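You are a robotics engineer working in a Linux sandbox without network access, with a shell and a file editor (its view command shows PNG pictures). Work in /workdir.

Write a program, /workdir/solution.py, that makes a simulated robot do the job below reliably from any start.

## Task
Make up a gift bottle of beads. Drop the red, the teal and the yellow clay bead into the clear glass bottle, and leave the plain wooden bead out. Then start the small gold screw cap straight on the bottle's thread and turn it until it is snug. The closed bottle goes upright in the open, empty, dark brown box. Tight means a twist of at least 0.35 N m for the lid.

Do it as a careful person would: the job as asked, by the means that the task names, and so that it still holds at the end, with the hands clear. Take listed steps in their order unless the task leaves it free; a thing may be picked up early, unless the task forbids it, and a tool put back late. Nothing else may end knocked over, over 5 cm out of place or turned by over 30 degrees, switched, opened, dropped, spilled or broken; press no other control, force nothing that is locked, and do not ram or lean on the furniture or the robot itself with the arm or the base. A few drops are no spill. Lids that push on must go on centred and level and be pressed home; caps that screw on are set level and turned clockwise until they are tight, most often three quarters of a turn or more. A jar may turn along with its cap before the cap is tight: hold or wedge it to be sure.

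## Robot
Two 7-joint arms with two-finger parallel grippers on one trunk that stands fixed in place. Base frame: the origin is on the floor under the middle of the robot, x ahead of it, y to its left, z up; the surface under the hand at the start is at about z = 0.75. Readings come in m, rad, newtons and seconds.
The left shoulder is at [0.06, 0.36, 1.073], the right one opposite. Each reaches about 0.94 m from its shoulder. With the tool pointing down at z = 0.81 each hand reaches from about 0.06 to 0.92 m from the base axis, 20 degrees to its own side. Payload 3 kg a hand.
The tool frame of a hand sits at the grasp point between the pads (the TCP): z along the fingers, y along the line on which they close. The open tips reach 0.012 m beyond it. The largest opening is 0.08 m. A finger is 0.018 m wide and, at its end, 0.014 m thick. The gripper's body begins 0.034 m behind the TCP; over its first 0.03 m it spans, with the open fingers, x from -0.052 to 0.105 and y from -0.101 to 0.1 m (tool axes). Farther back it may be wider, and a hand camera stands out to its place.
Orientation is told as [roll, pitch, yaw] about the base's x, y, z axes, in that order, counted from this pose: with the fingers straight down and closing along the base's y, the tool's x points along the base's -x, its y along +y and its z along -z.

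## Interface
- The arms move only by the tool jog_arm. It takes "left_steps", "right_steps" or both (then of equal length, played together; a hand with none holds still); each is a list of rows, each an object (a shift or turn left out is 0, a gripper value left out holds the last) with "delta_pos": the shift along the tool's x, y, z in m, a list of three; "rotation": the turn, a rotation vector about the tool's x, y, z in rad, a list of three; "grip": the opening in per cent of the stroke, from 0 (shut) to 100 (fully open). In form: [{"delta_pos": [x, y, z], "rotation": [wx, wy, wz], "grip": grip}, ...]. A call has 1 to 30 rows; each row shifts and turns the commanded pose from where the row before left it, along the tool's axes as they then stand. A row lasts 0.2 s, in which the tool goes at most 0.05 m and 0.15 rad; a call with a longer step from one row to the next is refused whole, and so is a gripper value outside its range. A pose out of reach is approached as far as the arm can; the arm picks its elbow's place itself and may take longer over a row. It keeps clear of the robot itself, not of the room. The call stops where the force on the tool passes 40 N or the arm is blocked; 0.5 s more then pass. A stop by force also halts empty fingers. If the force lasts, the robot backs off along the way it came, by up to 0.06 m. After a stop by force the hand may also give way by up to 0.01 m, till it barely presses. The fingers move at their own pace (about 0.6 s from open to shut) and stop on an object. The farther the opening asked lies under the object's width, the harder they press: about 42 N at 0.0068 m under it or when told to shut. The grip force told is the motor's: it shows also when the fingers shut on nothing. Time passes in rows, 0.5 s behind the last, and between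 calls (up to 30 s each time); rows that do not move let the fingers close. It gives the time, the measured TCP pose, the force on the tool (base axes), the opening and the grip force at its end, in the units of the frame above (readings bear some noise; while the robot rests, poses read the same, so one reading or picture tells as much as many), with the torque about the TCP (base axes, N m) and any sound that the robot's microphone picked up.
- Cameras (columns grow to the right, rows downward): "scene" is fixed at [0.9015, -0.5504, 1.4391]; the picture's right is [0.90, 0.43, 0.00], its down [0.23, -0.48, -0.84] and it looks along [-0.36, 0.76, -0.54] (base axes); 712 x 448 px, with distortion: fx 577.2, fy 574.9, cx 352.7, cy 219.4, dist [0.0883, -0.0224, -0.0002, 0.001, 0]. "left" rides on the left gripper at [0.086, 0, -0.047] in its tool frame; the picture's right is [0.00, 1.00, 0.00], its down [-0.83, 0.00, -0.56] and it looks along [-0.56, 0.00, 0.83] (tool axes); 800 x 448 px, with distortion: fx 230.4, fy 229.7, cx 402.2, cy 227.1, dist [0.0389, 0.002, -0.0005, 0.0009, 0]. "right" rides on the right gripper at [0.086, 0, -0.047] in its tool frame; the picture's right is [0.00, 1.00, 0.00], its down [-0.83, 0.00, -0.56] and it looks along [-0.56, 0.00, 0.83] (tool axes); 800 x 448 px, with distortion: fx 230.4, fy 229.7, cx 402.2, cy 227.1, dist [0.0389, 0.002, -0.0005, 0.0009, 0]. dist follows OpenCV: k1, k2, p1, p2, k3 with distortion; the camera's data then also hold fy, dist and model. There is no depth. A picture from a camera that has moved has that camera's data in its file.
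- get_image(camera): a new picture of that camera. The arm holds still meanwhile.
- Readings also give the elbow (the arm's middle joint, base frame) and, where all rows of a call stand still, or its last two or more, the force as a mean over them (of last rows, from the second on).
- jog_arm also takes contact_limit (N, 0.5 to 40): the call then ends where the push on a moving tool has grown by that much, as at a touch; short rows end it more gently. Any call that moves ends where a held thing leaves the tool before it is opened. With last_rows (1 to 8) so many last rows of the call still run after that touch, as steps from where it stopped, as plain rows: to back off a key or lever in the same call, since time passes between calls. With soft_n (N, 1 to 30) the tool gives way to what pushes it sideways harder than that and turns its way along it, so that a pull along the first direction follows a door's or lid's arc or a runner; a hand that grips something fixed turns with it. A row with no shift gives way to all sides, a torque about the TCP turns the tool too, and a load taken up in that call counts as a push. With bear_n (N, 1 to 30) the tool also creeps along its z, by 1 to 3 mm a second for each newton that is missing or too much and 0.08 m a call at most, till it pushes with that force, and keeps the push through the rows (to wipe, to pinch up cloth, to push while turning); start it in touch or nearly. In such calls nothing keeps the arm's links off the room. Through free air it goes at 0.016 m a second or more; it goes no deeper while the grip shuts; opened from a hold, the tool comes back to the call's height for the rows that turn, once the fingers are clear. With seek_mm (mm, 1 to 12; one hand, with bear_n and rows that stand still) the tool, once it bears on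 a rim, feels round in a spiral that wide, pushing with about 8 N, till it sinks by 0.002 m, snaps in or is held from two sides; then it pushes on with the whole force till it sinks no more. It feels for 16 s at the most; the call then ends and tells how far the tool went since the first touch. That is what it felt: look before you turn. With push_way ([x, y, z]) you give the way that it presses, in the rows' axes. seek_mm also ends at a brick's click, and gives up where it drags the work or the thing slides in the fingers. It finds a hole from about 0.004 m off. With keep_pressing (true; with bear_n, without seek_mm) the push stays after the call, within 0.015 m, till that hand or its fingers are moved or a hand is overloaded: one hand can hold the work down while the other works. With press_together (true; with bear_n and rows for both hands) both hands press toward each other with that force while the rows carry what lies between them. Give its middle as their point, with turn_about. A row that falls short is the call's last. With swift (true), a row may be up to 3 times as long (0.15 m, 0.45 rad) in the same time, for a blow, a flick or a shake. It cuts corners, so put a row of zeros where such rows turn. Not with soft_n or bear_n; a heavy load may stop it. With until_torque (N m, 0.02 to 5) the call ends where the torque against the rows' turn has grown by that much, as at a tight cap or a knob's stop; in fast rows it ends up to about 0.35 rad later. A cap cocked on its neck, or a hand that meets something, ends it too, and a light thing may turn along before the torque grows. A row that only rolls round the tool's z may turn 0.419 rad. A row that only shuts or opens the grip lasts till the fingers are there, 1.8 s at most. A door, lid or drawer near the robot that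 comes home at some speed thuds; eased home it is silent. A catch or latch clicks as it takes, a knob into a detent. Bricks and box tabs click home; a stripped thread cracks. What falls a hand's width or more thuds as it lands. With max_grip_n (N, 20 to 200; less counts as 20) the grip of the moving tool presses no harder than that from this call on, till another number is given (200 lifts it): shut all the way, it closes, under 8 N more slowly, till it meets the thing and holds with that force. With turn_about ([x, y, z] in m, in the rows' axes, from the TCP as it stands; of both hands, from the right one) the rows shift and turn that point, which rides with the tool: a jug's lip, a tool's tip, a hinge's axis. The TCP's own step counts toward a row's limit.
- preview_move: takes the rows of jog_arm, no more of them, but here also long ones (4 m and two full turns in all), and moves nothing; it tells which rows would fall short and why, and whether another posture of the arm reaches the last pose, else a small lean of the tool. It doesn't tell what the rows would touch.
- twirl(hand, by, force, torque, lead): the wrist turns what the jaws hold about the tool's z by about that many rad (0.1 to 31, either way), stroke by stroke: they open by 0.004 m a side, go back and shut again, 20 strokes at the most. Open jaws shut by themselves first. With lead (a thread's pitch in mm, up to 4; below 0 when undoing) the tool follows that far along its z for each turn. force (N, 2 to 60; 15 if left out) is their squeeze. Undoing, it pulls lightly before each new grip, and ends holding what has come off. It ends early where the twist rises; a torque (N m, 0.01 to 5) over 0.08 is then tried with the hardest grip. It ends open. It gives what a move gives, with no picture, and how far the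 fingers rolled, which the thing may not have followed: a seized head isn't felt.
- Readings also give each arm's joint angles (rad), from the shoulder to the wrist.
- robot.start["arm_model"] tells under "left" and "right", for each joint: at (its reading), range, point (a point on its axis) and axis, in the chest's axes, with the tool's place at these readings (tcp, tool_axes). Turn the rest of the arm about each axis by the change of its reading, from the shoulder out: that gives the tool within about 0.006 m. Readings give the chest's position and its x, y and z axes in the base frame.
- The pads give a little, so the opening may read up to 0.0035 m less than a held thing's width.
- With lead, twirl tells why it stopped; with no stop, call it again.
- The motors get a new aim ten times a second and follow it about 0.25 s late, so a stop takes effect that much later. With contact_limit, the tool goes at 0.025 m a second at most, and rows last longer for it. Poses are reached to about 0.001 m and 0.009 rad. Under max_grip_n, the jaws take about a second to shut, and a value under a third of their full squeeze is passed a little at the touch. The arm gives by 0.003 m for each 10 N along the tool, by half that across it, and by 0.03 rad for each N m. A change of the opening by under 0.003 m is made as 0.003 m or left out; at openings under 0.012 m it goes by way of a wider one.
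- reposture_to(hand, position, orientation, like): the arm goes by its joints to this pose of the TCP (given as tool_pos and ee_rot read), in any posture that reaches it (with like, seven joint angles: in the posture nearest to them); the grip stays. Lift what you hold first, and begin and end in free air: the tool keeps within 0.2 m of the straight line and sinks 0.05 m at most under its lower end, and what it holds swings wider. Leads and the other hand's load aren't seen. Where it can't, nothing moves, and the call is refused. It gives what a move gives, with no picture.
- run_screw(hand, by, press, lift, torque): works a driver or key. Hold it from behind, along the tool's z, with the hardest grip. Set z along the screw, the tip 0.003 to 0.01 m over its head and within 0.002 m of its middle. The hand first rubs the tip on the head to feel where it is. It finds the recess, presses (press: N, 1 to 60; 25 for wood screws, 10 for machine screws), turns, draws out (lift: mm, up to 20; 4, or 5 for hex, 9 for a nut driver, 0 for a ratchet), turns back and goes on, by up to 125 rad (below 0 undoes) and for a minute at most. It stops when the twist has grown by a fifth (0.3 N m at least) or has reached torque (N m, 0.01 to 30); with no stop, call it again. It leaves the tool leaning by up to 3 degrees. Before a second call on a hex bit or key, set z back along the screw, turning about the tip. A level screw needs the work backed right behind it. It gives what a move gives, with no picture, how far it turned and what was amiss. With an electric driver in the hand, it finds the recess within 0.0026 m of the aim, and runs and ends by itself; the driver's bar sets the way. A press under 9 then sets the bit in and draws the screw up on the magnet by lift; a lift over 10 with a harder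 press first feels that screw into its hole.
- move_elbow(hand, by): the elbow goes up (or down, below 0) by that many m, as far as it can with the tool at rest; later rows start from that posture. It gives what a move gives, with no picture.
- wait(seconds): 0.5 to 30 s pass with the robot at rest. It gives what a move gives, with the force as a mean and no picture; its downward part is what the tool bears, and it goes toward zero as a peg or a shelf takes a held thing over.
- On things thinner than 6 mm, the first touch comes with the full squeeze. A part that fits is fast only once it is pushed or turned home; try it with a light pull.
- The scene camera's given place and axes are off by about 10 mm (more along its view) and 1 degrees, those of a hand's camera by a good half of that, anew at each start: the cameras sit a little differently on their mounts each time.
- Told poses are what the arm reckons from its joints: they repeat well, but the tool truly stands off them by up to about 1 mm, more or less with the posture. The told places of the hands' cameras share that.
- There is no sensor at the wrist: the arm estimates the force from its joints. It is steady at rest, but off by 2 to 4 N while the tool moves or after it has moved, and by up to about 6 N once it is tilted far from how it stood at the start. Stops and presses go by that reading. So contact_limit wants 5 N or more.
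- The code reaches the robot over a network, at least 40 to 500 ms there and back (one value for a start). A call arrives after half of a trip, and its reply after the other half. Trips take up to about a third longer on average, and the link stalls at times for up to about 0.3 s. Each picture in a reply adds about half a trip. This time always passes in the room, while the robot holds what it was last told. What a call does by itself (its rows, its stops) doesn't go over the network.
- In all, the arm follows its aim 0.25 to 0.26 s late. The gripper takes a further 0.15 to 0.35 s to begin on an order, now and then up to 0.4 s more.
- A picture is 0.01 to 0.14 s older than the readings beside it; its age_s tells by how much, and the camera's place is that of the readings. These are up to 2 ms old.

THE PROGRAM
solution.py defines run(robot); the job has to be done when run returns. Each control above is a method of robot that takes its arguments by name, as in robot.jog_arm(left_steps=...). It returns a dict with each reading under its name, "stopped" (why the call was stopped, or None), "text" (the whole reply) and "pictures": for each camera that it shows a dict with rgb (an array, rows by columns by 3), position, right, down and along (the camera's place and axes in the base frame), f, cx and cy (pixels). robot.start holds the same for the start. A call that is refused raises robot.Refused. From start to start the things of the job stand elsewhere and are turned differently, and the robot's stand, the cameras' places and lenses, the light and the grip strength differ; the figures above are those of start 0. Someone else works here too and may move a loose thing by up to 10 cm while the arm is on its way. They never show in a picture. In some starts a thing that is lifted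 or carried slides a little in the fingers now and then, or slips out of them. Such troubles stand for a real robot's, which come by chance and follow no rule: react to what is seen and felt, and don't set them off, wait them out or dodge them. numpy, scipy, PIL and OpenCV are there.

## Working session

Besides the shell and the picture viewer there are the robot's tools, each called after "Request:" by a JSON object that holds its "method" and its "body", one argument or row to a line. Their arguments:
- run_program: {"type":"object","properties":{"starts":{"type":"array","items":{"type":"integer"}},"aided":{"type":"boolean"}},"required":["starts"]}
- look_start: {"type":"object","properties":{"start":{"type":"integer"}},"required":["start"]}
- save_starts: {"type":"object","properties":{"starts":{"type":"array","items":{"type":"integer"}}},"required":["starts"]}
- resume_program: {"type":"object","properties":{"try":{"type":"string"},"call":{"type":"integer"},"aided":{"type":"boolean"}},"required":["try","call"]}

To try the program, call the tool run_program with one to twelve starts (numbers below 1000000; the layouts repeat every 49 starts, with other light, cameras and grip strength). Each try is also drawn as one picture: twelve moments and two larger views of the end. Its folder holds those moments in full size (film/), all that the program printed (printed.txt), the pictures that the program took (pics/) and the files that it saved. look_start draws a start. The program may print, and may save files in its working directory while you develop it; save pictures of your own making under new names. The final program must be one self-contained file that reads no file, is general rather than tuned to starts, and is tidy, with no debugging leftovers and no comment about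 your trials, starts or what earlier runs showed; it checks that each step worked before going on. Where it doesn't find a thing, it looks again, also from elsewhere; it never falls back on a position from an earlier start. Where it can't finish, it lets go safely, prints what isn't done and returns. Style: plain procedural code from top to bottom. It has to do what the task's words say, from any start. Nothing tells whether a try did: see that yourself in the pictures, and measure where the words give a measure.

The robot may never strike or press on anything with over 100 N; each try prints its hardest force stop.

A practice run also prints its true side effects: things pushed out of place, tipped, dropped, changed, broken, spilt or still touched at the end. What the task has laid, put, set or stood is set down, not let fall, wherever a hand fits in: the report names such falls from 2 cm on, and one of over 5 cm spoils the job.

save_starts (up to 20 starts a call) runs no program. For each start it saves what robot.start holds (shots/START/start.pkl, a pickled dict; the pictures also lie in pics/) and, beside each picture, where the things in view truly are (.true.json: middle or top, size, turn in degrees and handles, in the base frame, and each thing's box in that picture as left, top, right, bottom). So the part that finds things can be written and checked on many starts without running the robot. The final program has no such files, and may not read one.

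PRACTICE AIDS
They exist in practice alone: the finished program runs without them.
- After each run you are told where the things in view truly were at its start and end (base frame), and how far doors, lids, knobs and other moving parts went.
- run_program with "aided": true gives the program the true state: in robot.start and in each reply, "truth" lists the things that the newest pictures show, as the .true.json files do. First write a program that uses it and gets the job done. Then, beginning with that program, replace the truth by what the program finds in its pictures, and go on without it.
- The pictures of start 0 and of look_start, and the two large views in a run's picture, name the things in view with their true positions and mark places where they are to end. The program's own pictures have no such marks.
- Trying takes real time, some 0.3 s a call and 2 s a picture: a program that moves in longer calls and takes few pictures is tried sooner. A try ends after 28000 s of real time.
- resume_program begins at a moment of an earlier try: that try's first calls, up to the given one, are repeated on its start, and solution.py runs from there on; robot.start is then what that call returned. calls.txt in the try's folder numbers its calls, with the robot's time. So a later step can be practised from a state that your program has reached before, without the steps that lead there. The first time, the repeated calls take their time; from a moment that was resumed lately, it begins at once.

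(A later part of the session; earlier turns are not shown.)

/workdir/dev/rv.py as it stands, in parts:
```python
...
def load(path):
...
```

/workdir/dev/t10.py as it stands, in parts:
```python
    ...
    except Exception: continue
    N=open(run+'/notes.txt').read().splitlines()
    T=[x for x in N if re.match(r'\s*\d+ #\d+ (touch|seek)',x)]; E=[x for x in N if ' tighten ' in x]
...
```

Request:
{"method": "run_program", "body": {
  "starts": [250,251,252,253,254,255,256,257,258,259,260,261]
}}

```text
start 250: the program ran to its end; ended at 339 s after 225 calls; force stops 0; side effects: none; picture: runs/056_start250/film.png
truly, at the start (base frame, m): clay bead middle [0.79, 0.079, 0.758], turned 58.0 degrees; gift bottle middle [0.598, -0.095, 0.814], turned 85.0 degrees; clay bead middle [0.758, -0.192, 0.758], turned 157.0 degrees; clay bead middle [0.776, -0.331, 0.758], turned 26.0 degrees; kraft gift box inside top [0.584, 0.334, 0.752], turned -113.0 degrees; kraft gift box middle [0.584, 0.334, 0.765], turned -113.0 degrees; wood bead middle [0.59, -0.33, 0.758], turned 0.0 degrees; wooden plaque middle [0.815, 0.165, 0.756], turned -90.0 degrees; filled resin mould middle [0.82, 0.42, 0.758], turned -90.0 degrees; separated paint bottle middle [0.895, 0.2, 0.8], turned -90.0 degrees; lid middle [0.67, 0.05, 0.758], turned 0.0 degrees; separated paint bottle middle [0.94, 0.25, 0.8], turned -90.0 degrees
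truly, at the end (base frame, m): clay bead middle [0.586, 0.315, 0.764], turned 119.0 degrees; gift bottle middle [0.586, 0.333, 0.816], turned 85.0 degrees; clay bead middle [0.577, 0.349, 0.764], turned -70.0 degrees; clay bead middle [0.595, 0.335, 0.764], turned -45.0 degrees; kraft gift box inside top [0.584, 0.334, 0.752], turned -113.0 degrees; lid middle [0.586, 0.333, 0.875], turned 160.0 degrees; kraft gift box middle [0.584, 0.334, 0.765], turned -113.0 degrees; wood bead middle [0.59, -0.33, 0.758], turned 0.0 degrees
truly, parts that move: glue gun trigger slides from 0 (shut) to 14 (open) mm: -0 at the start, -0 to -0 on the way, -0 at the end; glue gun base power switch turns from -7 (shut) to 7 (open) degrees: -7 at the start, -7 to -7 on the way, -7 at the end; roller embosser plate slides from 0 (shut) to 250 (open) mm: 0 at the start, 0 to 0 on the way, 0 at the end; roller embosser folder turns from 0 (shut) to 110 (open) degrees: -0 at the start, -0 to -0 on the way, -0 at the end
done

start 251: the program ran to its end; ended at 419 s after 217 calls; force stops 0; side effects: none; picture: runs/056_start251/film.png
truly, at the start (base frame, m): clay bead middle [0.768, -0.217, 0.758], turned -122.0 degrees; gift bottle middle [0.724, -0.303, 0.814], turned -79.0 degrees; clay bead middle [0.598, -0.103, 0.758], turned -10.0 degrees; clay bead middle [0.581, -0.335, 0.758], turned -74.0 degrees; kraft gift box inside top [0.777, 0.347, 0.752], turned 78.0 degrees; lid middle [0.72, 0.0, 0.758], turned 0.0 degrees; wood bead middle [0.64, -0.38, 0.758], turned 0.0 degrees
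truly, at the end (base frame, m): clay bead middle [0.766, 0.333, 0.764], turned -24.0 degrees; gift bottle middle [0.777, 0.347, 0.816], turned -79.0 degrees; clay bead middle [0.786, 0.335, 0.766], turned 71.0 degrees; clay bead middle [0.764, 0.355, 0.766], turned 1.0 degrees; kraft gift box inside top [0.777, 0.347, 0.752], turned 78.0 degrees; wood bead middle [0.64, -0.38, 0.758], turned 0.0 degrees; lid middle [0.777, 0.347, 0.875], turned -67.0 degrees
truly, parts that move: resin lamp start button slides from 0 (shut) to 2 (open) mm: -0 at the start, -0 to -0 on the way, -0 at the end
done

start 252: the program ran to its end; ended at 383 s after 239 calls; force stops 0; side effects: none; picture: runs/056_start252/film.png
truly, at the start (base frame, m): clay bead middle [0.548, 0.049, 0.758], turned 50.0 degrees; gift bottle middle [0.695, -0.152, 0.814], turned -13.0 degrees; clay bead middle [0.689, -0.252, 0.758], turned 34.0 degrees; clay bead middle [0.703, -0.372, 0.758], turned -94.0 degrees; kraft gift box inside top [0.552, 0.354, 0.752], turned 107.0 degrees; wood bead middle [0.59, -0.33, 0.758], turned 0.0 degrees; lid middle [0.67, 0.05, 0.758], turned 0.0 degrees; kraft gift box middle [0.552, 0.354, 0.765], turned 107.0 degrees
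truly, at the end (base frame, m): clay bead middle [0.536, 0.358, 0.764], turned 108.0 degrees; gift bottle middle [0.552, 0.352, 0.816], turned -16.0 degrees; clay bead middle [0.541, 0.337, 0.764], turned 77.0 degrees; clay bead middle [0.569, 0.358, 0.766], turned 62.0 degrees; kraft gift box inside top [0.552, 0.354, 0.752], turned 107.0 degrees; lid middle [0.552, 0.352, 0.875], turned 146.0 degrees; kraft gift box middle [0.552, 0.354, 0.765], turned 107.0 degrees; wood bead middle [0.59, -0.33, 0.758], turned 0.0 degrees
truly, parts that move: glue gun trigger slides from 0 (shut) to 14 (open) mm: -0 at the start, -0 to -0 on the way, -0 at the end; roller embosser folder turns from 0 (shut) to 110 (open) degrees: -0 at the start, -0 to -0 on the way, -0 at the end; roller embosser plate slides from 0 (shut) to 250 (open) mm: 0 at the start, 0 to 0 on the way, 0 at the end
done

start 253: the program ran to its end; ended at 387 s after 223 calls; force stops 0; side effects: none; picture: runs/056_start253/film.png
truly, at the start (base frame, m): clay bead middle [0.633, 0.149, 0.758], turned 132.0 degrees; gift bottle middle [0.574, -0.143, 0.814], turned -133.0 degrees; clay bead middle [0.708, -0.295, 0.758], turned -95.0 degrees; clay bead middle [0.57, -0.217, 0.758], turned -83.0 degrees; kraft gift box inside top [0.8, 0.063, 0.752], turned -84.0 degrees; lid middle [0.67, 0.1, 0.758], turned 0.0 degrees; kraft gift box middle [0.8, 0.063, 0.765], turned -84.0 degrees; wooden plaque middle [0.815, 0.215, 0.756], turned -90.0 degrees; separated paint bottle middle [0.895, 0.25, 0.8], turned -90.0 degrees; wood bead middle [0.59, -0.28, 0.758], turned 0.0 degrees; badge front middle [0.82, -0.03, 0.754], turned -90.0 degrees; wooden rosette middle [0.91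, 0.09, 0.754], turned -90.0 degrees; separated paint bottle middle [0.94, 0.3, 0.8], turned -90.0 degrees
truly, at the end (base frame, m): clay bead middle [0.793, 0.049, 0.764], turned 145.0 degrees; gift bottle middle [0.801, 0.065, 0.816], turned -134.0 degrees; clay bead middle [0.787, 0.076, 0.766], turned -133.0 degrees; clay bead middle [0.815, 0.058, 0.766], turned -132.0 degrees; kraft gift box inside top [0.8, 0.063, 0.752], turned -84.0 degrees; wood bead middle [0.59, -0.28, 0.758], turned 0.0 degrees
truly, parts that move: roller embosser plate slides from 0 (shut) to 250 (open) mm: 0 at the start, 0 to 0 on the way, 0 at the end; roller embosser folder turns from 0 (shut) to 110 (open) degrees: -0 at the start, -0 to -0 on the way, -0 at the end; glue gun base power switch turns from -7 (shut) to 7 (open) degrees: -7 at the start, -7 to -7 on the way, -7 at the end
done

start 254: the program ran to its end; ended at 425 s after 258 calls; force stops 0; side effects: none; picture: runs/056_start254/film.png
truly, at the start (base frame, m): clay bead middle [0.541, -0.032, 0.758], turned 75.0 degrees; gift bottle middle [0.744, 0.022, 0.814], turned 77.0 degrees; clay bead middle [0.749, -0.045, 0.758], turned -98.0 degrees; clay bead middle [0.718, -0.405, 0.758], turned 120.0 degrees; kraft gift box inside top [0.585, 0.28, 0.752], turned -87.0 degrees; wood bead middle [0.59, -0.33, 0.758], turned 0.0 degrees; kraft gift box middle [0.585, 0.28, 0.765], turned -87.0 degrees; lid middle [0.67, 0.05, 0.758], turned 0.0 degrees
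truly, at the end (base frame, m): clay bead middle [0.593, 0.299, 0.764], turned 147.0 degrees; gift bottle middle [0.586, 0.283, 0.816], turned 77.0 degrees; clay bead middle [0.599, 0.272, 0.766], turned -176.0 degrees; clay bead middle [0.57, 0.29, 0.766], turned 171.0 degrees; kraft gift box inside top [0.585, 0.28, 0.752], turned -87.0 degrees; lid middle [0.586, 0.283, 0.875], turned 167.0 degrees; wood bead middle [0.59, -0.33, 0.758], turned 0.0 degrees; kraft gift box middle [0.585, 0.28, 0.765], turned -87.0 degrees
truly, parts that move: glue gun trigger slides from 0 (shut) to 14 (open) mm: -0 at the start, -0 to -0 on the way, -0 at the end; glue gun base power switch turns from -7 (shut) to 7 (open) degrees: -7 at the start, -7 to -7 on the way, -7 at the end; roller embosser folder turns from 0 (shut) to 110 (open) degrees: -0 at the start, -0 to -0 on the way, -0 at the end; roller embosser plate slides from 0 (shut) to 250 (open) mm: 0 at the start, 0 to 0 on the way, 0 at the end; roller embosser roller bearing slides from 0 (shut) to 5 (open) mm: -0 at the start, -0 to -0 on the way, -0 at the end; roller embosser roller turns from 0 (shut) to 360 (open) degrees: -0 at the start, -0 to -0 on the way, -0 at the end
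done

start 255: the program ran to its end; ended at 363 s after 224 calls; force stops 0; side effects: none; picture: runs/056_start255/film.png
truly, at the start (base frame, m): clay bead middle [0.636, -0.136, 0.758], turned -31.0 degrees; gift bottle middle [0.555, 0.047, 0.814], turned -47.0 degrees; clay bead middle [0.806, -0.162, 0.758], turned 0.0 degrees; clay bead middle [0.561, -0.373, 0.758], turned 24.0 degrees; kraft gift box inside top [0.681, 0.447, 0.752], turned 30.0 degrees; wood bead middle [0.59, -0.28, 0.758], turned 0.0 degrees; badge back middle [0.82, -0.11, 0.753], turned -90.0 degrees; plain card middle [0.85, -0.22, 0.75], turned -90.0 degrees; gift tag middle [0.83, -0.345, 0.751], turned -90.0 degrees; lid middle [0.67, 0.1, 0.758], turned 0.0 degrees
truly, at the end (base frame, m): clay bead middle [0.67, 0.455, 0.764], turned -54.0 degrees; gift bottle middle [0.683, 0.445, 0.816], turned -47.0 degrees; clay bead middle [0.668, 0.435, 0.766], turned 27.0 degrees; clay bead middle [0.697, 0.454, 0.766], turned -34.0 degrees; kraft gift box inside top [0.681, 0.447, 0.752], turned 30.0 degrees; lid middle [0.683, 0.445, 0.875], turned 95.0 degrees; wood bead middle [0.59, -0.28, 0.758], turned 0.0 degrees; kraft gift box middle [0.681, 0.447, 0.765], turned 30.0 degrees
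truly, parts that move: glue gun trigger slides from 0 (shut) to 14 (open) mm: -0 at the start, -0 to -0 on the way, -0 at the end; roller embosser folder turns from 0 (shut) to 110 (open) degrees: -0 at the start, -0 to -0 on the way, -0 at the end; roller embosser plate slides from 0 (shut) to 250 (open) mm: 0 at the start, 0 to 0 on the way, 0 at the end; resin lamp start button slides from 0 (shut) to 2 (open) mm: -0 at the start, -0 to -0 on the way, -0 at the end
done

start 256: the program ran to its end; ended at 446 s after 267 calls; force stops 0; side effects: none; picture: runs/056_start256/film.png
truly, at the start (base frame, m): clay bead middle [0.564, 0.231, 0.758], turned 27.0 degrees; gift bottle middle [0.593, -0.064, 0.814], turned -13.0 degrees; clay bead middle [0.537, -0.15, 0.758], turned 72.0 degrees; clay bead middle [0.609, -0.388, 0.758], turned -119.0 degrees; kraft gift box inside top [0.784, 0.344, 0.752], turned -44.0 degrees; wood bead middle [0.59, -0.28, 0.758], turned 0.0 degrees
truly, at the end (base frame, m): clay bead middle [0.778, 0.326, 0.764], turned 39.0 degrees; gift bottle middle [0.784, 0.344, 0.816], turned -16.0 degrees; clay bead middle [0.778, 0.354, 0.766], turned 69.0 degrees; clay bead middle [0.797, 0.333, 0.766], turned -19.0 degrees; kraft gift box inside top [0.784, 0.344, 0.752], turned -44.0 degrees; wood bead middle [0.59, -0.28, 0.758], turned 0.0 degrees; lid middle [0.784, 0.344, 0.875], turned 132.0 degrees
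truly, parts that move: roller embosser folder turns from 0 (shut) to 110 (open) degrees: -0 at the start, -0 to -0 on the way, -0 at the end; roller embosser plate slides from 0 (shut) to 250 (open) mm: 0 at the start, 0 to 0 on the way, 0 at the end; resin lamp start button slides from 0 (shut) to 2 (open) mm: -0 at the start, -0 to -0 on the way, -0 at the end; paint shaker power switch turns from -7 (shut) to 7 (open) degrees: -7 at the start, -7 to -7 on the way, -7 at the end; resin lamp tray slides from 0 (shut) to 115 (open) mm: 0 at the start, 0 to 0 on the way, 0 at the end
done

start 257: the program ran to its end; ended at 501 s after 293 calls; force stops 0; side effects: none; picture: runs/056_start257/film.png
truly, at the start (base frame, m): clay bead middle [0.722, -0.104, 0.758], turned -142.0 degrees; gift bottle middle [0.603, -0.137, 0.814], turned -105.0 degrees; clay bead middle [0.713, -0.406, 0.758], turned 40.0 degrees; clay bead middle [0.691, -0.527, 0.758], turned 138.0 degrees; kraft gift box inside top [0.677, 0.274, 0.752], turned 128.0 degrees; lid middle [0.67, 0.0, 0.758], turned 0.0 degrees; wood bead middle [0.59, -0.38, 0.758], turned 0.0 degrees; kraft gift box middle [0.677, 0.274, 0.765], turned 128.0 degrees; wooden plaque middle [0.815, 0.115, 0.756], turned -90.0 degrees; separated paint bottle middle [0.895, 0.15, 0.8], turned -90.0 degrees
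truly, at the end (base frame, m): clay bead middle [0.67, 0.265, 0.766], turned 8.0 degrees; gift bottle middle [0.677, 0.275, 0.816], turned -101.0 degrees; clay bead middle [0.693, 0.278, 0.764], turned -126.0 degrees; clay bead middle [0.672, 0.284, 0.764], turned -90.0 degrees; kraft gift box inside top [0.677, 0.274, 0.752], turned 128.0 degrees; lid middle [0.677, 0.275, 0.875], turned 80.0 degrees; wood bead middle [0.59, -0.38, 0.758], turned 0.0 degrees; kraft gift box middle [0.677, 0.274, 0.765], turned 128.0 degrees
truly, parts that move: paint shaker power switch turns from -7 (shut) to 7 (open) degrees: -7 at the start, -7 to -7 on the way, -7 at the end; roller embosser folder turns from 0 (shut) to 110 (open) degrees: -0 at the start, -0 to -0 on the way, -0 at the end; roller embosser plate slides from 0 (shut) to 250 (open) mm: 0 at the start, 0 to 0 on the way, 0 at the end; roller embosser roller bearing slides from 0 (shut) to 5 (open) mm: -0 at the start, -0 to -0 on the way, -0 at the end; roller embosser roller turns from 0 (shut) to 360 (open) degrees: -0 at the start, -0 to -0 on the way, -0 at the end; resin lamp start button slides from 0 (shut) to 2 (open) mm: -0 at the start, -0 to -0 on the way, -0 at the end
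done

start 258: the program ran to its end; ended at 318 s after 209 calls; force stops 0; side effects: none; picture: runs/056_start258/film.png
truly, at the start (base frame, m): clay bead middle [0.553, 0.089, 0.758], turned 112.0 degrees; gift bottle middle [0.547, -0.059, 0.814], turned 138.0 degrees; clay bead middle [0.658, -0.22, 0.758], turned -170.0 degrees; clay bead middle [0.584, -0.196, 0.758], turned -95.0 degrees; kraft gift box inside top [0.584, 0.307, 0.752], turned 84.0 degrees; kraft gift box middle [0.584, 0.307, 0.765], turned 84.0 degrees; wood bead middle [0.59, -0.38, 0.758], turned 0.0 degrees; lid middle [0.67, 0.0, 0.758], turned 0.0 degrees; badge back middle [0.82, -0.21, 0.753], turned -90.0 degrees
truly, at the end (base frame, m): clay bead middle [0.584, 0.308, 0.764], turned 172.0 degrees; gift bottle middle [0.586, 0.305, 0.816], turned 137.0 degrees; clay bead middle [0.579, 0.288, 0.766], turned -170.0 degrees; clay bead middle [0.603, 0.311, 0.766], turned 113.0 degrees; kraft gift box inside top [0.584, 0.307, 0.752], turned 84.0 degrees; lid middle [0.586, 0.305, 0.875], turned -109.0 degrees; wood bead middle [0.59, -0.38, 0.758], turned 0.0 degrees; kraft gift box middle [0.584, 0.307, 0.765], turned 84.0 degrees
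truly, parts that move: paint shaker power switch turns from -7 (shut) to 7 (open) degrees: -7 at the start, -7 to -7 on the way, -7 at the end
done

start 259: the program ran to its end; ended at 454 s after 289 calls; force stops 0; side effects: none; picture: runs/056_start259/film.png
truly, at the start (base frame, m): clay bead middle [0.626, 0.135, 0.758], turned 99.0 degrees; gift bottle middle [0.592, 0.011, 0.814], turned -84.0 degrees; clay bead middle [0.588, -0.457, 0.758], turned -53.0 degrees; clay bead middle [0.705, -0.055, 0.758], turned 33.0 degrees; kraft gift box inside top [0.723, 0.307, 0.752], turned 155.0 degrees; kraft gift box middle [0.723, 0.307, 0.765], turned 155.0 degrees; wood bead middle [0.64, -0.38, 0.758], turned 0.0 degrees; filled resin mould middle [0.87, 0.37, 0.758], turned -90.0 degrees; wooden plaque middle [0.865, 0.115, 0.756], turned -90.0 degrees; lid middle [0.72, 0.0, 0.758], turned 0.0 degrees; separated paint bottle middle [0.945, 0.15, 0.8], turned -90.0 degrees; filled resin mould middle [0.87, 0.46, 0.758], turned -90.0 degrees
truly, at the end (base frame, m): clay bead middle [0.735, 0.316, 0.764], turned 170.0 degrees; gift bottle middle [0.721, 0.306, 0.816], turned -82.0 degrees; clay bead middle [0.731, 0.293, 0.764], turned 45.0 degrees; clay bead middle [0.704, 0.306, 0.766], turned -118.0 degrees; kraft gift box inside top [0.723, 0.307, 0.752], turned 155.0 degrees; lid middle [0.722, 0.306, 0.875], turned 74.0 degrees; wood bead middle [0.64, -0.38, 0.758], turned 0.0 degrees; kraft gift box middle [0.723, 0.307, 0.765], turned 155.0 degrees
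truly, parts that move: roller embosser folder turns from 0 (shut) to 110 (open) degrees: -0 at the start, -0 to -0 on the way, -0 at the end; roller embosser plate slides from 0 (shut) to 250 (open) mm: 0 at the start, 0 to 0 on the way, 0 at the end
done

start 260: the program ran to its end; ended at 718 s after 404 calls; force stops 0; side effects: none; picture: runs/056_start260/film.png
truly, at the start (base frame, m): clay bead middle [0.617, 0.051, 0.758], turned 157.0 degrees; gift bottle middle [0.594, -0.205, 0.814], turned 65.0 degrees; clay bead middle [0.651, 0.001, 0.758], turned -174.0 degrees; clay bead middle [0.768, -0.211, 0.758], turned 68.0 degrees; kraft gift box inside top [0.606, 0.172, 0.752], turned -14.0 degrees; kraft gift box middle [0.606, 0.172, 0.765], turned -14.0 degrees; wood bead middle [0.59, -0.33, 0.758], turned 0.0 degrees
truly, at the end (base frame, m): clay bead middle [0.617, 0.168, 0.764], turned -141.0 degrees; gift bottle middle [0.604, 0.172, 0.816], turned 64.0 degrees; clay bead middle [0.596, 0.155, 0.766], turned 153.0 degrees; clay bead middle [0.589, 0.177, 0.764], turned 149.0 degrees; kraft gift box inside top [0.606, 0.172, 0.752], turned -14.0 degrees; lid middle [0.604, 0.172, 0.875], turned 13.0 degrees; wood bead middle [0.59, -0.33, 0.758], turned 0.0 degrees; kraft gift box middle [0.606, 0.172, 0.765], turned -14.0 degrees
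truly, parts that move: glue gun trigger slides from 0 (shut) to 14 (open) mm: -0 at the start, -0 to -0 on the way, -0 at the end; roller embosser plate slides from 0 (shut) to 250 (open) mm: 0 at the start, 0 to 0 on the way, 0 at the end; glue gun base power switch turns from -7 (shut) to 7 (open) degrees: -7 at the start, -7 to -7 on the way, -7 at the end; paint shaker power switch turns from -7 (shut) to 7 (open) degrees: -7 at the start, -7 to -7 on the way, -7 at the end
done

start 261: the program ran to its end; ended at 387 s after 239 calls; force stops 0; side effects: none; picture: runs/056_start261/film.png
truly, at the start (base frame, m): clay bead middle [0.622, 0.032, 0.758], turned -98.0 degrees; gift bottle middle [0.698, -0.131, 0.814], turned 66.0 degrees; clay bead middle [0.623, -0.245, 0.758], turned -61.0 degrees; clay bead middle [0.688, -0.307, 0.758], turned 1.0 degrees; kraft gift box inside top [0.576, 0.266, 0.752], turned -122.0 degrees; wood bead middle [0.59, -0.33, 0.758], turned 0.0 degrees; kraft gift box middle [0.576, 0.266, 0.765], turned -122.0 degrees
truly, at the end (base frame, m): clay bead middle [0.57, 0.264, 0.764], turned 29.0 degrees; gift bottle middle [0.575, 0.266, 0.816], turned 55.0 degrees; clay bead middle [0.585, 0.251, 0.766], turned -117.0 degrees; clay bead middle [0.593, 0.272, 0.766], turned -141.0 degrees; kraft gift box inside top [0.576, 0.266, 0.752], turned -122.0 degrees; lid middle [0.575, 0.266, 0.875], turned 79.0 degrees; wood bead middle [0.59, -0.33, 0.758], turned 0.0 degrees; kraft gift box middle [0.576, 0.266, 0.765], turned -122.0 degrees
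truly, parts that move: glue gun trigger slides from 0 (shut) to 14 (open) mm: -0 at the start, -0 to -0 on the way, -0 at the end; roller embosser plate slides from 0 (shut) to 250 (open) mm: 0 at the start, 0 to 0 on the way, 0 at the end; roller embosser folder turns from 0 (shut) to 110 (open) degrees: -0 at the start, -0 to -0 on the way, -0 at the end
done
```

View /workdir/runs/056_start253/film.png

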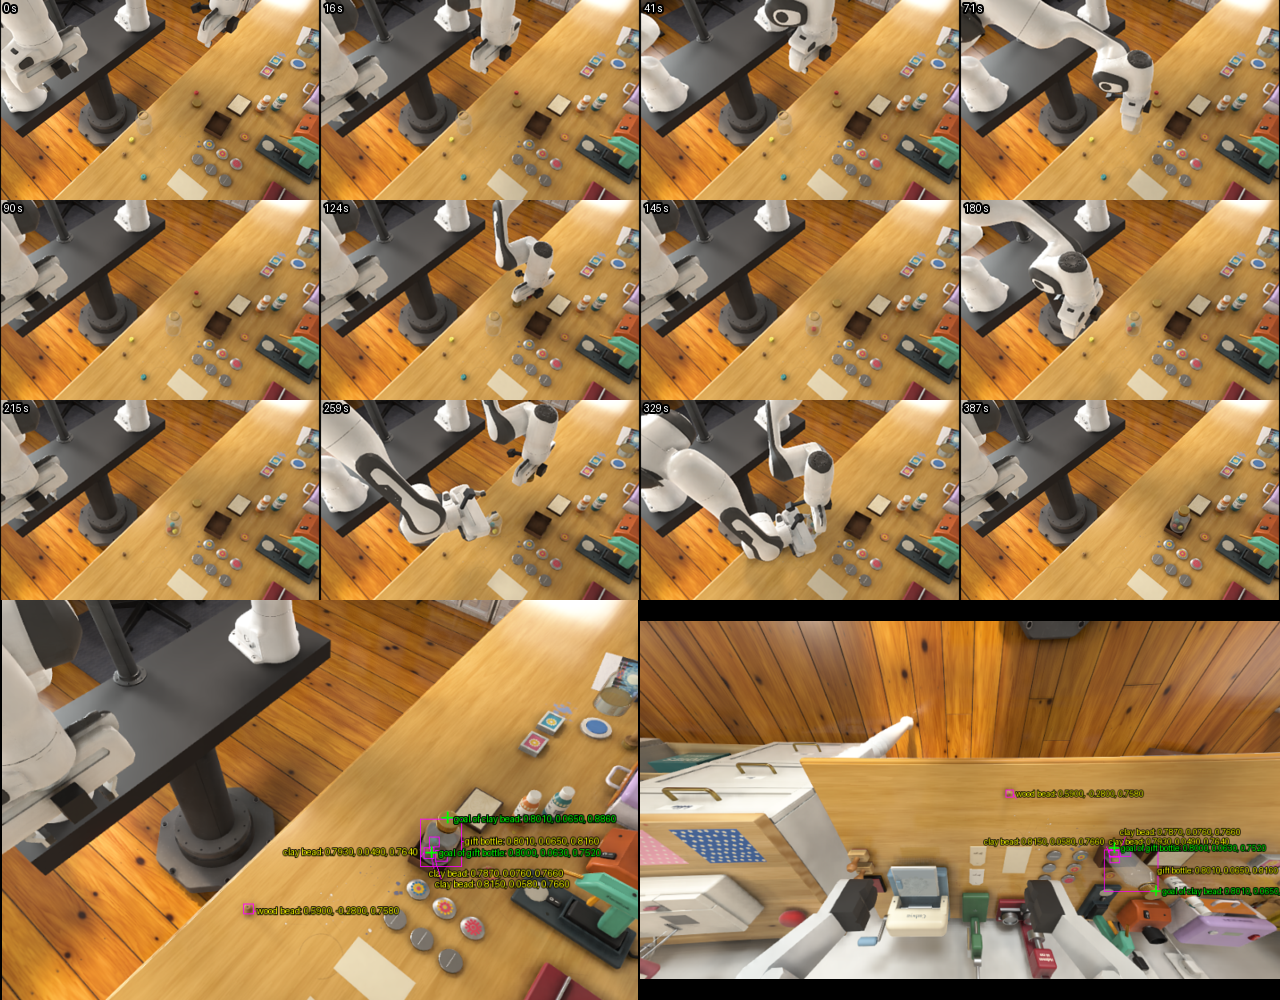

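View /workdir/runs/056_start260/film.png

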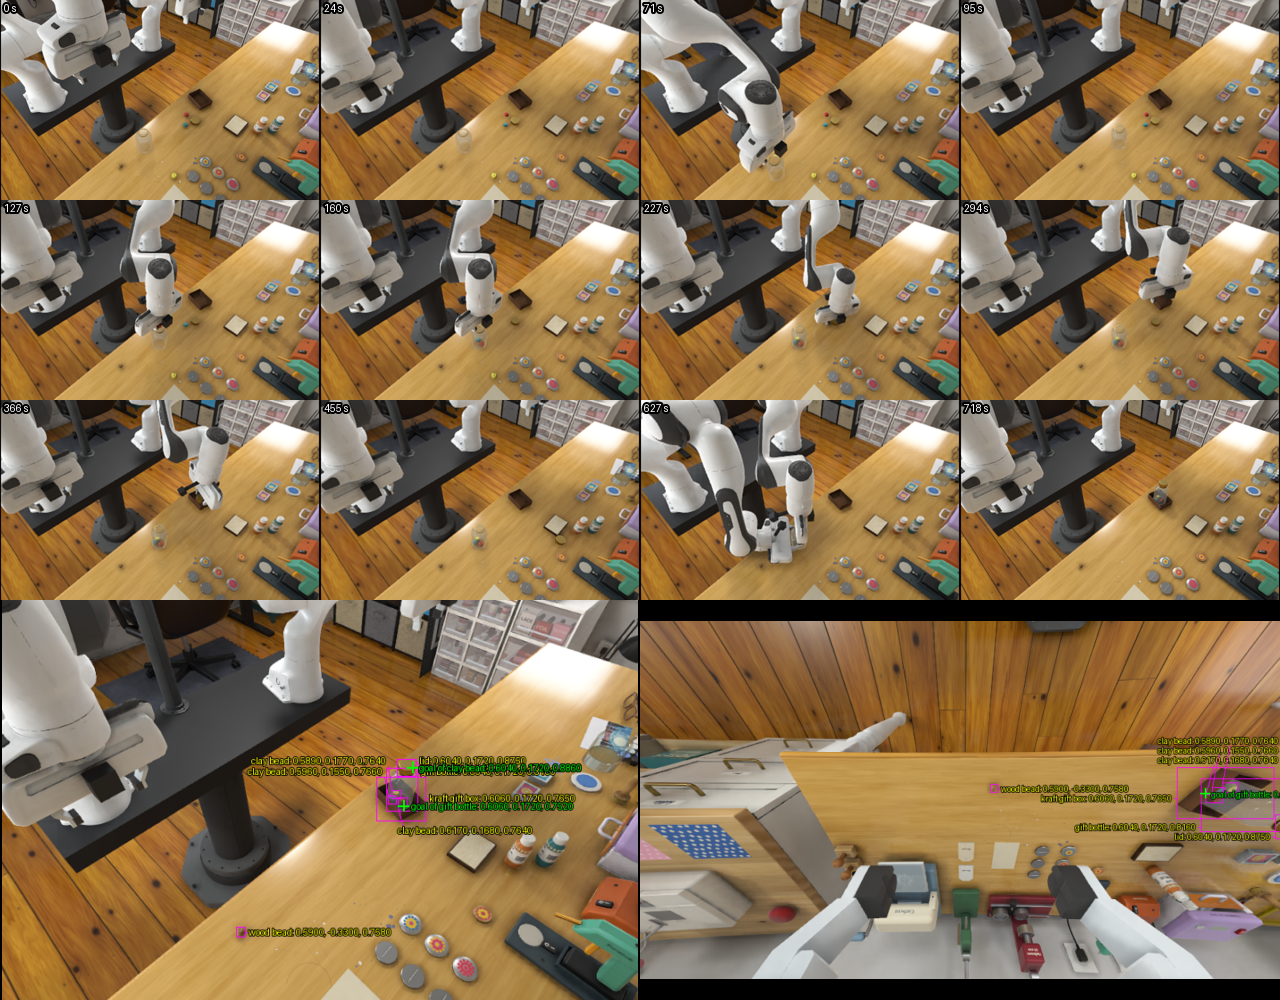

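```bash
cd /workdir; ls runs/056_start260 runs/056_start260/pics | head -30; head -20 runs/056_start260/calls.txt | cut -c1-220; cat dev/rp.py
```

```text
runs/056_start260:
calls.txt
film
film.png
pics
printed.txt
solution.py

runs/056_start260/pics:
000_left.json
000_left.png
000_right.json
000_right.png
000_scene.json
000_scene.png
007_left.json
007_left.png
009_left.json
009_left.png
013_left.json
013_left.png
016_left.json
016_left.png
021_left.json
021_left.png
027_right.json
027_right.png
032_right.json
032_right.png
037_right.json
1 1.7 s jog_arm
2 2.6 s jog_arm
3 4.4 s jog_arm
4 5.4 s jog_arm
5 6.3 s jog_arm
6 6.6 s get_image
7 9.0 s jog_arm
8 9.2 s get_image
9 12.7 s jog_arm
10 13.7 s jog_arm
11 14.0 s get_image
12 16.2 s jog_arm
13 17.2 s jog_arm
14 17.5 s get_image
15 19.4 s jog_arm
16 20.3 s jog_arm
17 21.3 s jog_arm
18 21.6 s get_image
19 24.4 s jog_arm
20 25.4 s jog_arm
import pickle,sys,numpy as np
R=pickle.load(open('runs/%s/replies.pkl'%sys.argv[1],'rb')); h=sys.argv[2]
for i in range(int(sys.argv[3]),int(sys.argv[4])+1):
    r=R[i][1]
    if h+'_tool_pos' not in r: print(i,R[i][0]); continue
    tr=[(np.round(t['centre'],4).tolist(),t['tilt']) for t in r.get('truth') or [] if t['name']==(sys.argv[5] if len(sys.argv)>5 else 'gift bottle')]
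    print(i,R[i][0][:3],r['time_s'],r[h+'_tool_pos'],r[h+'_ee_rot'],'F',r[h+'_ft_force'],'T',r[h+'_ft_torque'],r[h+'_finger_gap'],r[h+'_grasp_force'],(r['stopped'] or '')[:70],tr,[l for l in r['text'].split('\n') if 'sound' in l or 'heard' in l])
```

```bash
cd /workdir; cat > dev/t13.py <<'E'
# sequence of pictures of a final run: time, hand, camera place
import sys,glob,json,os
for run in sys.argv[1:]:
    T={int(l.split()[0]):float(l.split()[1]) for l in open(run+'/calls.txt') if l[0].isdigit()}
    kinds=[l.split()[3] for l in open(run+'/calls.txt') if l[0].isdigit()]
    out=[]
    for f in sorted(glob.glob(run+'/pics/*.json'))[3:]:
        n=int(os.path.basename(f)[:3]); j=json.load(open(f)); p=j['position']
        out.append('%d%s(%.2f,%.2f,%.2f)'%(T.get(n,-1),os.path.basename(f)[4],*p))
    print(run[5:],len(out),'pics','twirl' if 'twirl' in kinds else '')
    if len(sys.argv)<=3: print(' '.join(out[10:]))
E
python dev/t13.py runs/056_start260 runs/056_start257;  python dev/t13.py runs/056_start2*
```

```text
056_start260 58 pics 
70r(0.51,-0.23,0.98) 74r(0.51,-0.23,1.06) 82r(0.57,-0.31,0.98) 120r(0.54,-0.14,0.98) 131l(0.54,0.09,0.98) 154l(0.54,-0.15,0.98) 158l(0.54,-0.15,0.94) 162l(0.54,-0.15,0.98) 169l(0.63,0.08,0.98) 198l(0.54,-0.15,0.98) 200l(0.54,-0.15,0.94) 205l(0.54,-0.15,0.98) 214r(0.85,-0.22,0.98) 237r(0.54,-0.15,0.98) 249r(0.54,-0.15,0.94) 253r(0.54,-0.15,0.98) 263r(0.55,-0.18,0.98) 277l(0.59,0.09,0.98) 330r(0.55,-0.18,0.98) 353l(0.60,0.09,0.98) 400r(0.55,-0.18,0.98) 411l(0.60,0.09,0.98) 458r(0.55,-0.18,0.98) 468l(0.60,0.09,0.98) 472l(0.60,0.09,1.06) 474l(0.53,0.12,1.06) 475l(0.66,0.06,1.06) 490l(0.47,0.32,1.11) 500l(0.55,0.15,1.03) 504l(0.57,0.17,1.03) 511l(0.51,-0.00,1.11) 519l(0.61,0.14,1.11) 532r(0.47,-0.32,1.11) 538r(0.55,-0.15,1.03) 546r(0.57,-0.17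,1.03) 552r(0.51,-0.00,1.11) 557r(0.61,-0.14,1.11) 576l(0.77,0.11,0.93) 599l(0.64,0.07,0.94) 617r(0.55,-0.18,0.98) 632l(0.70,0.14,0.98) 672r(0.58,-0.21,0.95) 680l(0.55,-0.12,0.98) -1l(0.51,0.19,0.96) -1l(0.53,-0.13,0.96) -1l(0.51,0.19,0.94) -1l(0.51,0.19,0.95) -1l(0.51,0.19,0.95)
056_start257 40 pics 
90r(0.81,-0.12,0.98) 102r(0.52,-0.14,0.98) 113r(0.52,-0.14,0.94) 123r(0.52,-0.13,0.98) 127r(0.63,-0.40,0.98) 145r(0.52,-0.14,0.98) 153r(0.52,-0.14,0.94) 161r(0.52,-0.14,0.98) 166r(0.61,-0.50,0.98) 184r(0.52,-0.14,0.98) 187r(0.52,-0.14,0.94) 195r(0.52,-0.13,0.98) 207r(0.53,-0.17,0.98) 219l(0.75,0.03,0.98) 273r(0.52,-0.17,0.98) 286l(0.60,0.06,0.98) 301r(0.52,-0.17,0.98) 335r(0.63,-0.04,0.98) 340r(0.61,-0.07,0.98) 350l(0.49,0.05,0.98) 382r(0.67,-0.10,0.95) 407l(0.61,-0.03,0.98) -1l(0.62,0.35,0.96) -1l(0.63,0.05,0.95) -1l(0.63,0.15,0.95) -1l(0.62,0.35,0.95) -1l(0.63,0.12,0.95) -1l(0.62,0.35,0.94) -1l(0.62,0.35,0.95) -1l(0.62,0.35,0.95)
056_start250 31 pics 
056_start251 33 pics 
056_start252 36 pics 
056_start253 35 pics 
056_start254 35 pics 
056_start255 33 pics 
056_start256 40 pics 
056_start257 40 pics 
056_start258 31 pics 
056_start259 40 pics 
056_start260 58 pics 
056_start261 34 pics 
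```

View /workdir/runs/056_start257/film.png

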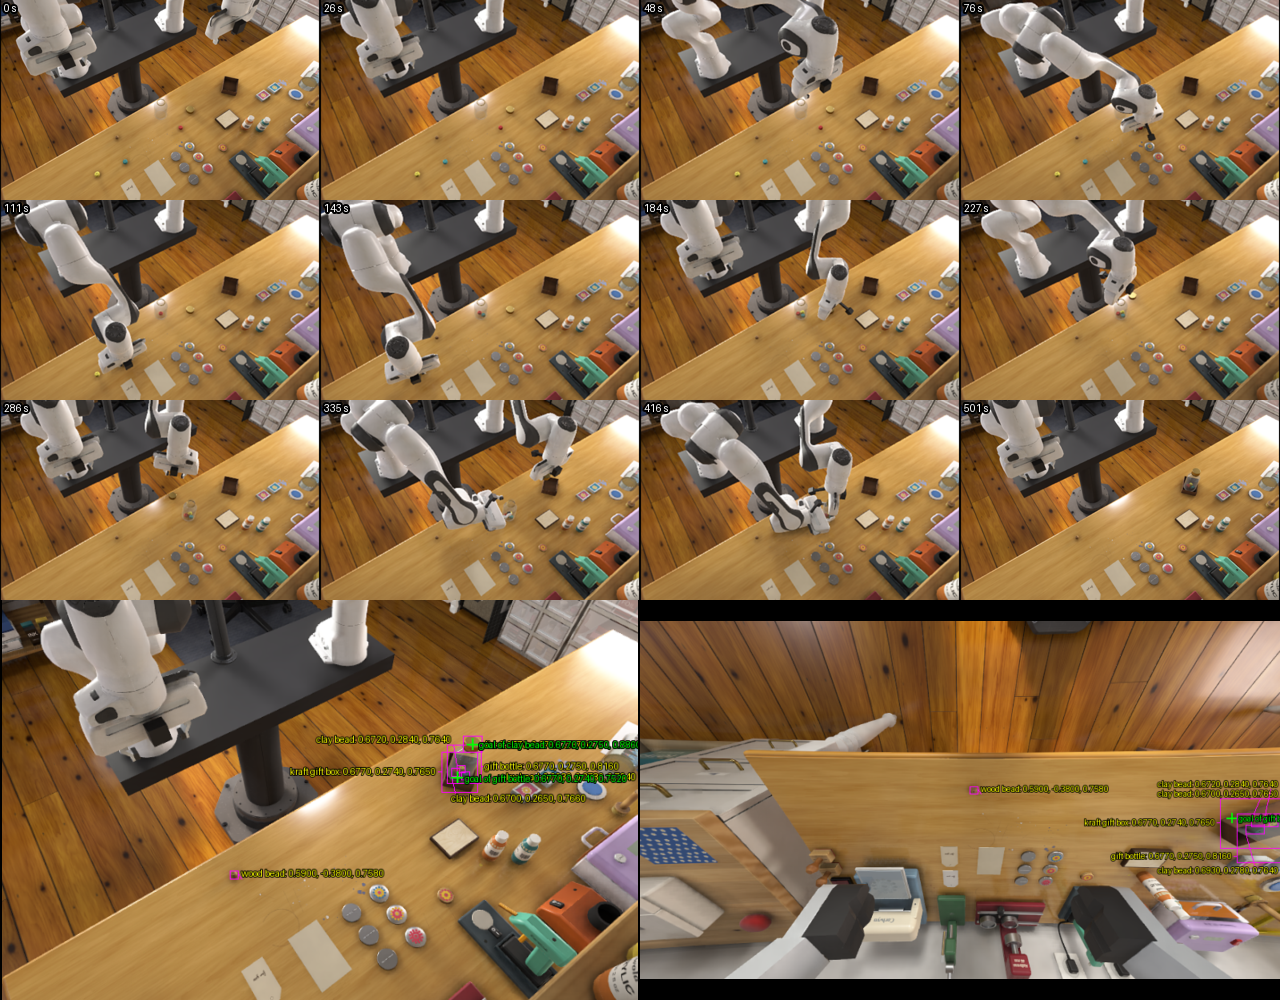

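```bash
cd /workdir; grep -H LOST runs/*/notes.txt | sed 's/runs\///; s/\/notes.txt//' | cut -c1-130 | tail -50; ls runs/*/notes.txt | wc -l
```

```text
019_start5:  214 LOST cap [0.5932, 0.1031, 0.931, 0.021, 0.005]
025_start5: 302 #197 LOST closed bottle [0.5838, 0.3339, 0.9136, 1.033, 0.006]
029_start5: 326 #73 LOST cap [0.5748, 0.0435, 0.9526, -0.028, -0.408]
030_start9: 226 #144 LOST cap [0.5708, 0.0379, 0.93, -0.0, 0.0]
030_start9: 464 #302 LOST cap [0.6681, -0.026, 0.9296, 1.009, -0.0]
030_start9: 715 #461 LOST cap [0.6672, -0.0247, 0.9304, -0.567, -0.007]
032_start16: 350 #212 LOST closed bottle [0.6256, 0.0189, 0.9144, 0.997, -0.007]
033_start27: 341 #203 LOST closed bottle [0.6516, -0.0653, 0.9169, -1.313, 0.002]
035_start24: 368 #187 LOST closed bottle [0.6099, -0.1446, 0.8836, 1.0293, 0.698]
036_start107: 208 #130 LOST cap [0.6716, 0.0508, 0.8783, 1.101, 0.0]
036_start107: 379 #225 LOST closed bottle [0.5763, -0.1635, 0.9127, -1.527, -0.003]
036_start107: 401 #241 LOST closed bottle [0.5765, -0.1628, 0.9179, -1.522, -0.005]
036_start107: 423 #258 LOST closed bottle [0.5777, -0.1626, 0.9122, -1.522, -0.005]
036_start63: 261 #161 LOST cap [0.7235, 0.0549, 0.929, 0.003, -0.0]
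036_start63: 366 #233 LOST upturned cap [0.6936, 0.1886, 1.0155, 0.335, 0.0]
036_start65: 309 #198 LOST closed bottle [0.6393, -0.1139, 0.9181, 0.996, 0.002]
037_start149: 230 #154 LOST cap [0.7192, -0.0017, 0.9303, -0.403, -0.002]
73
```

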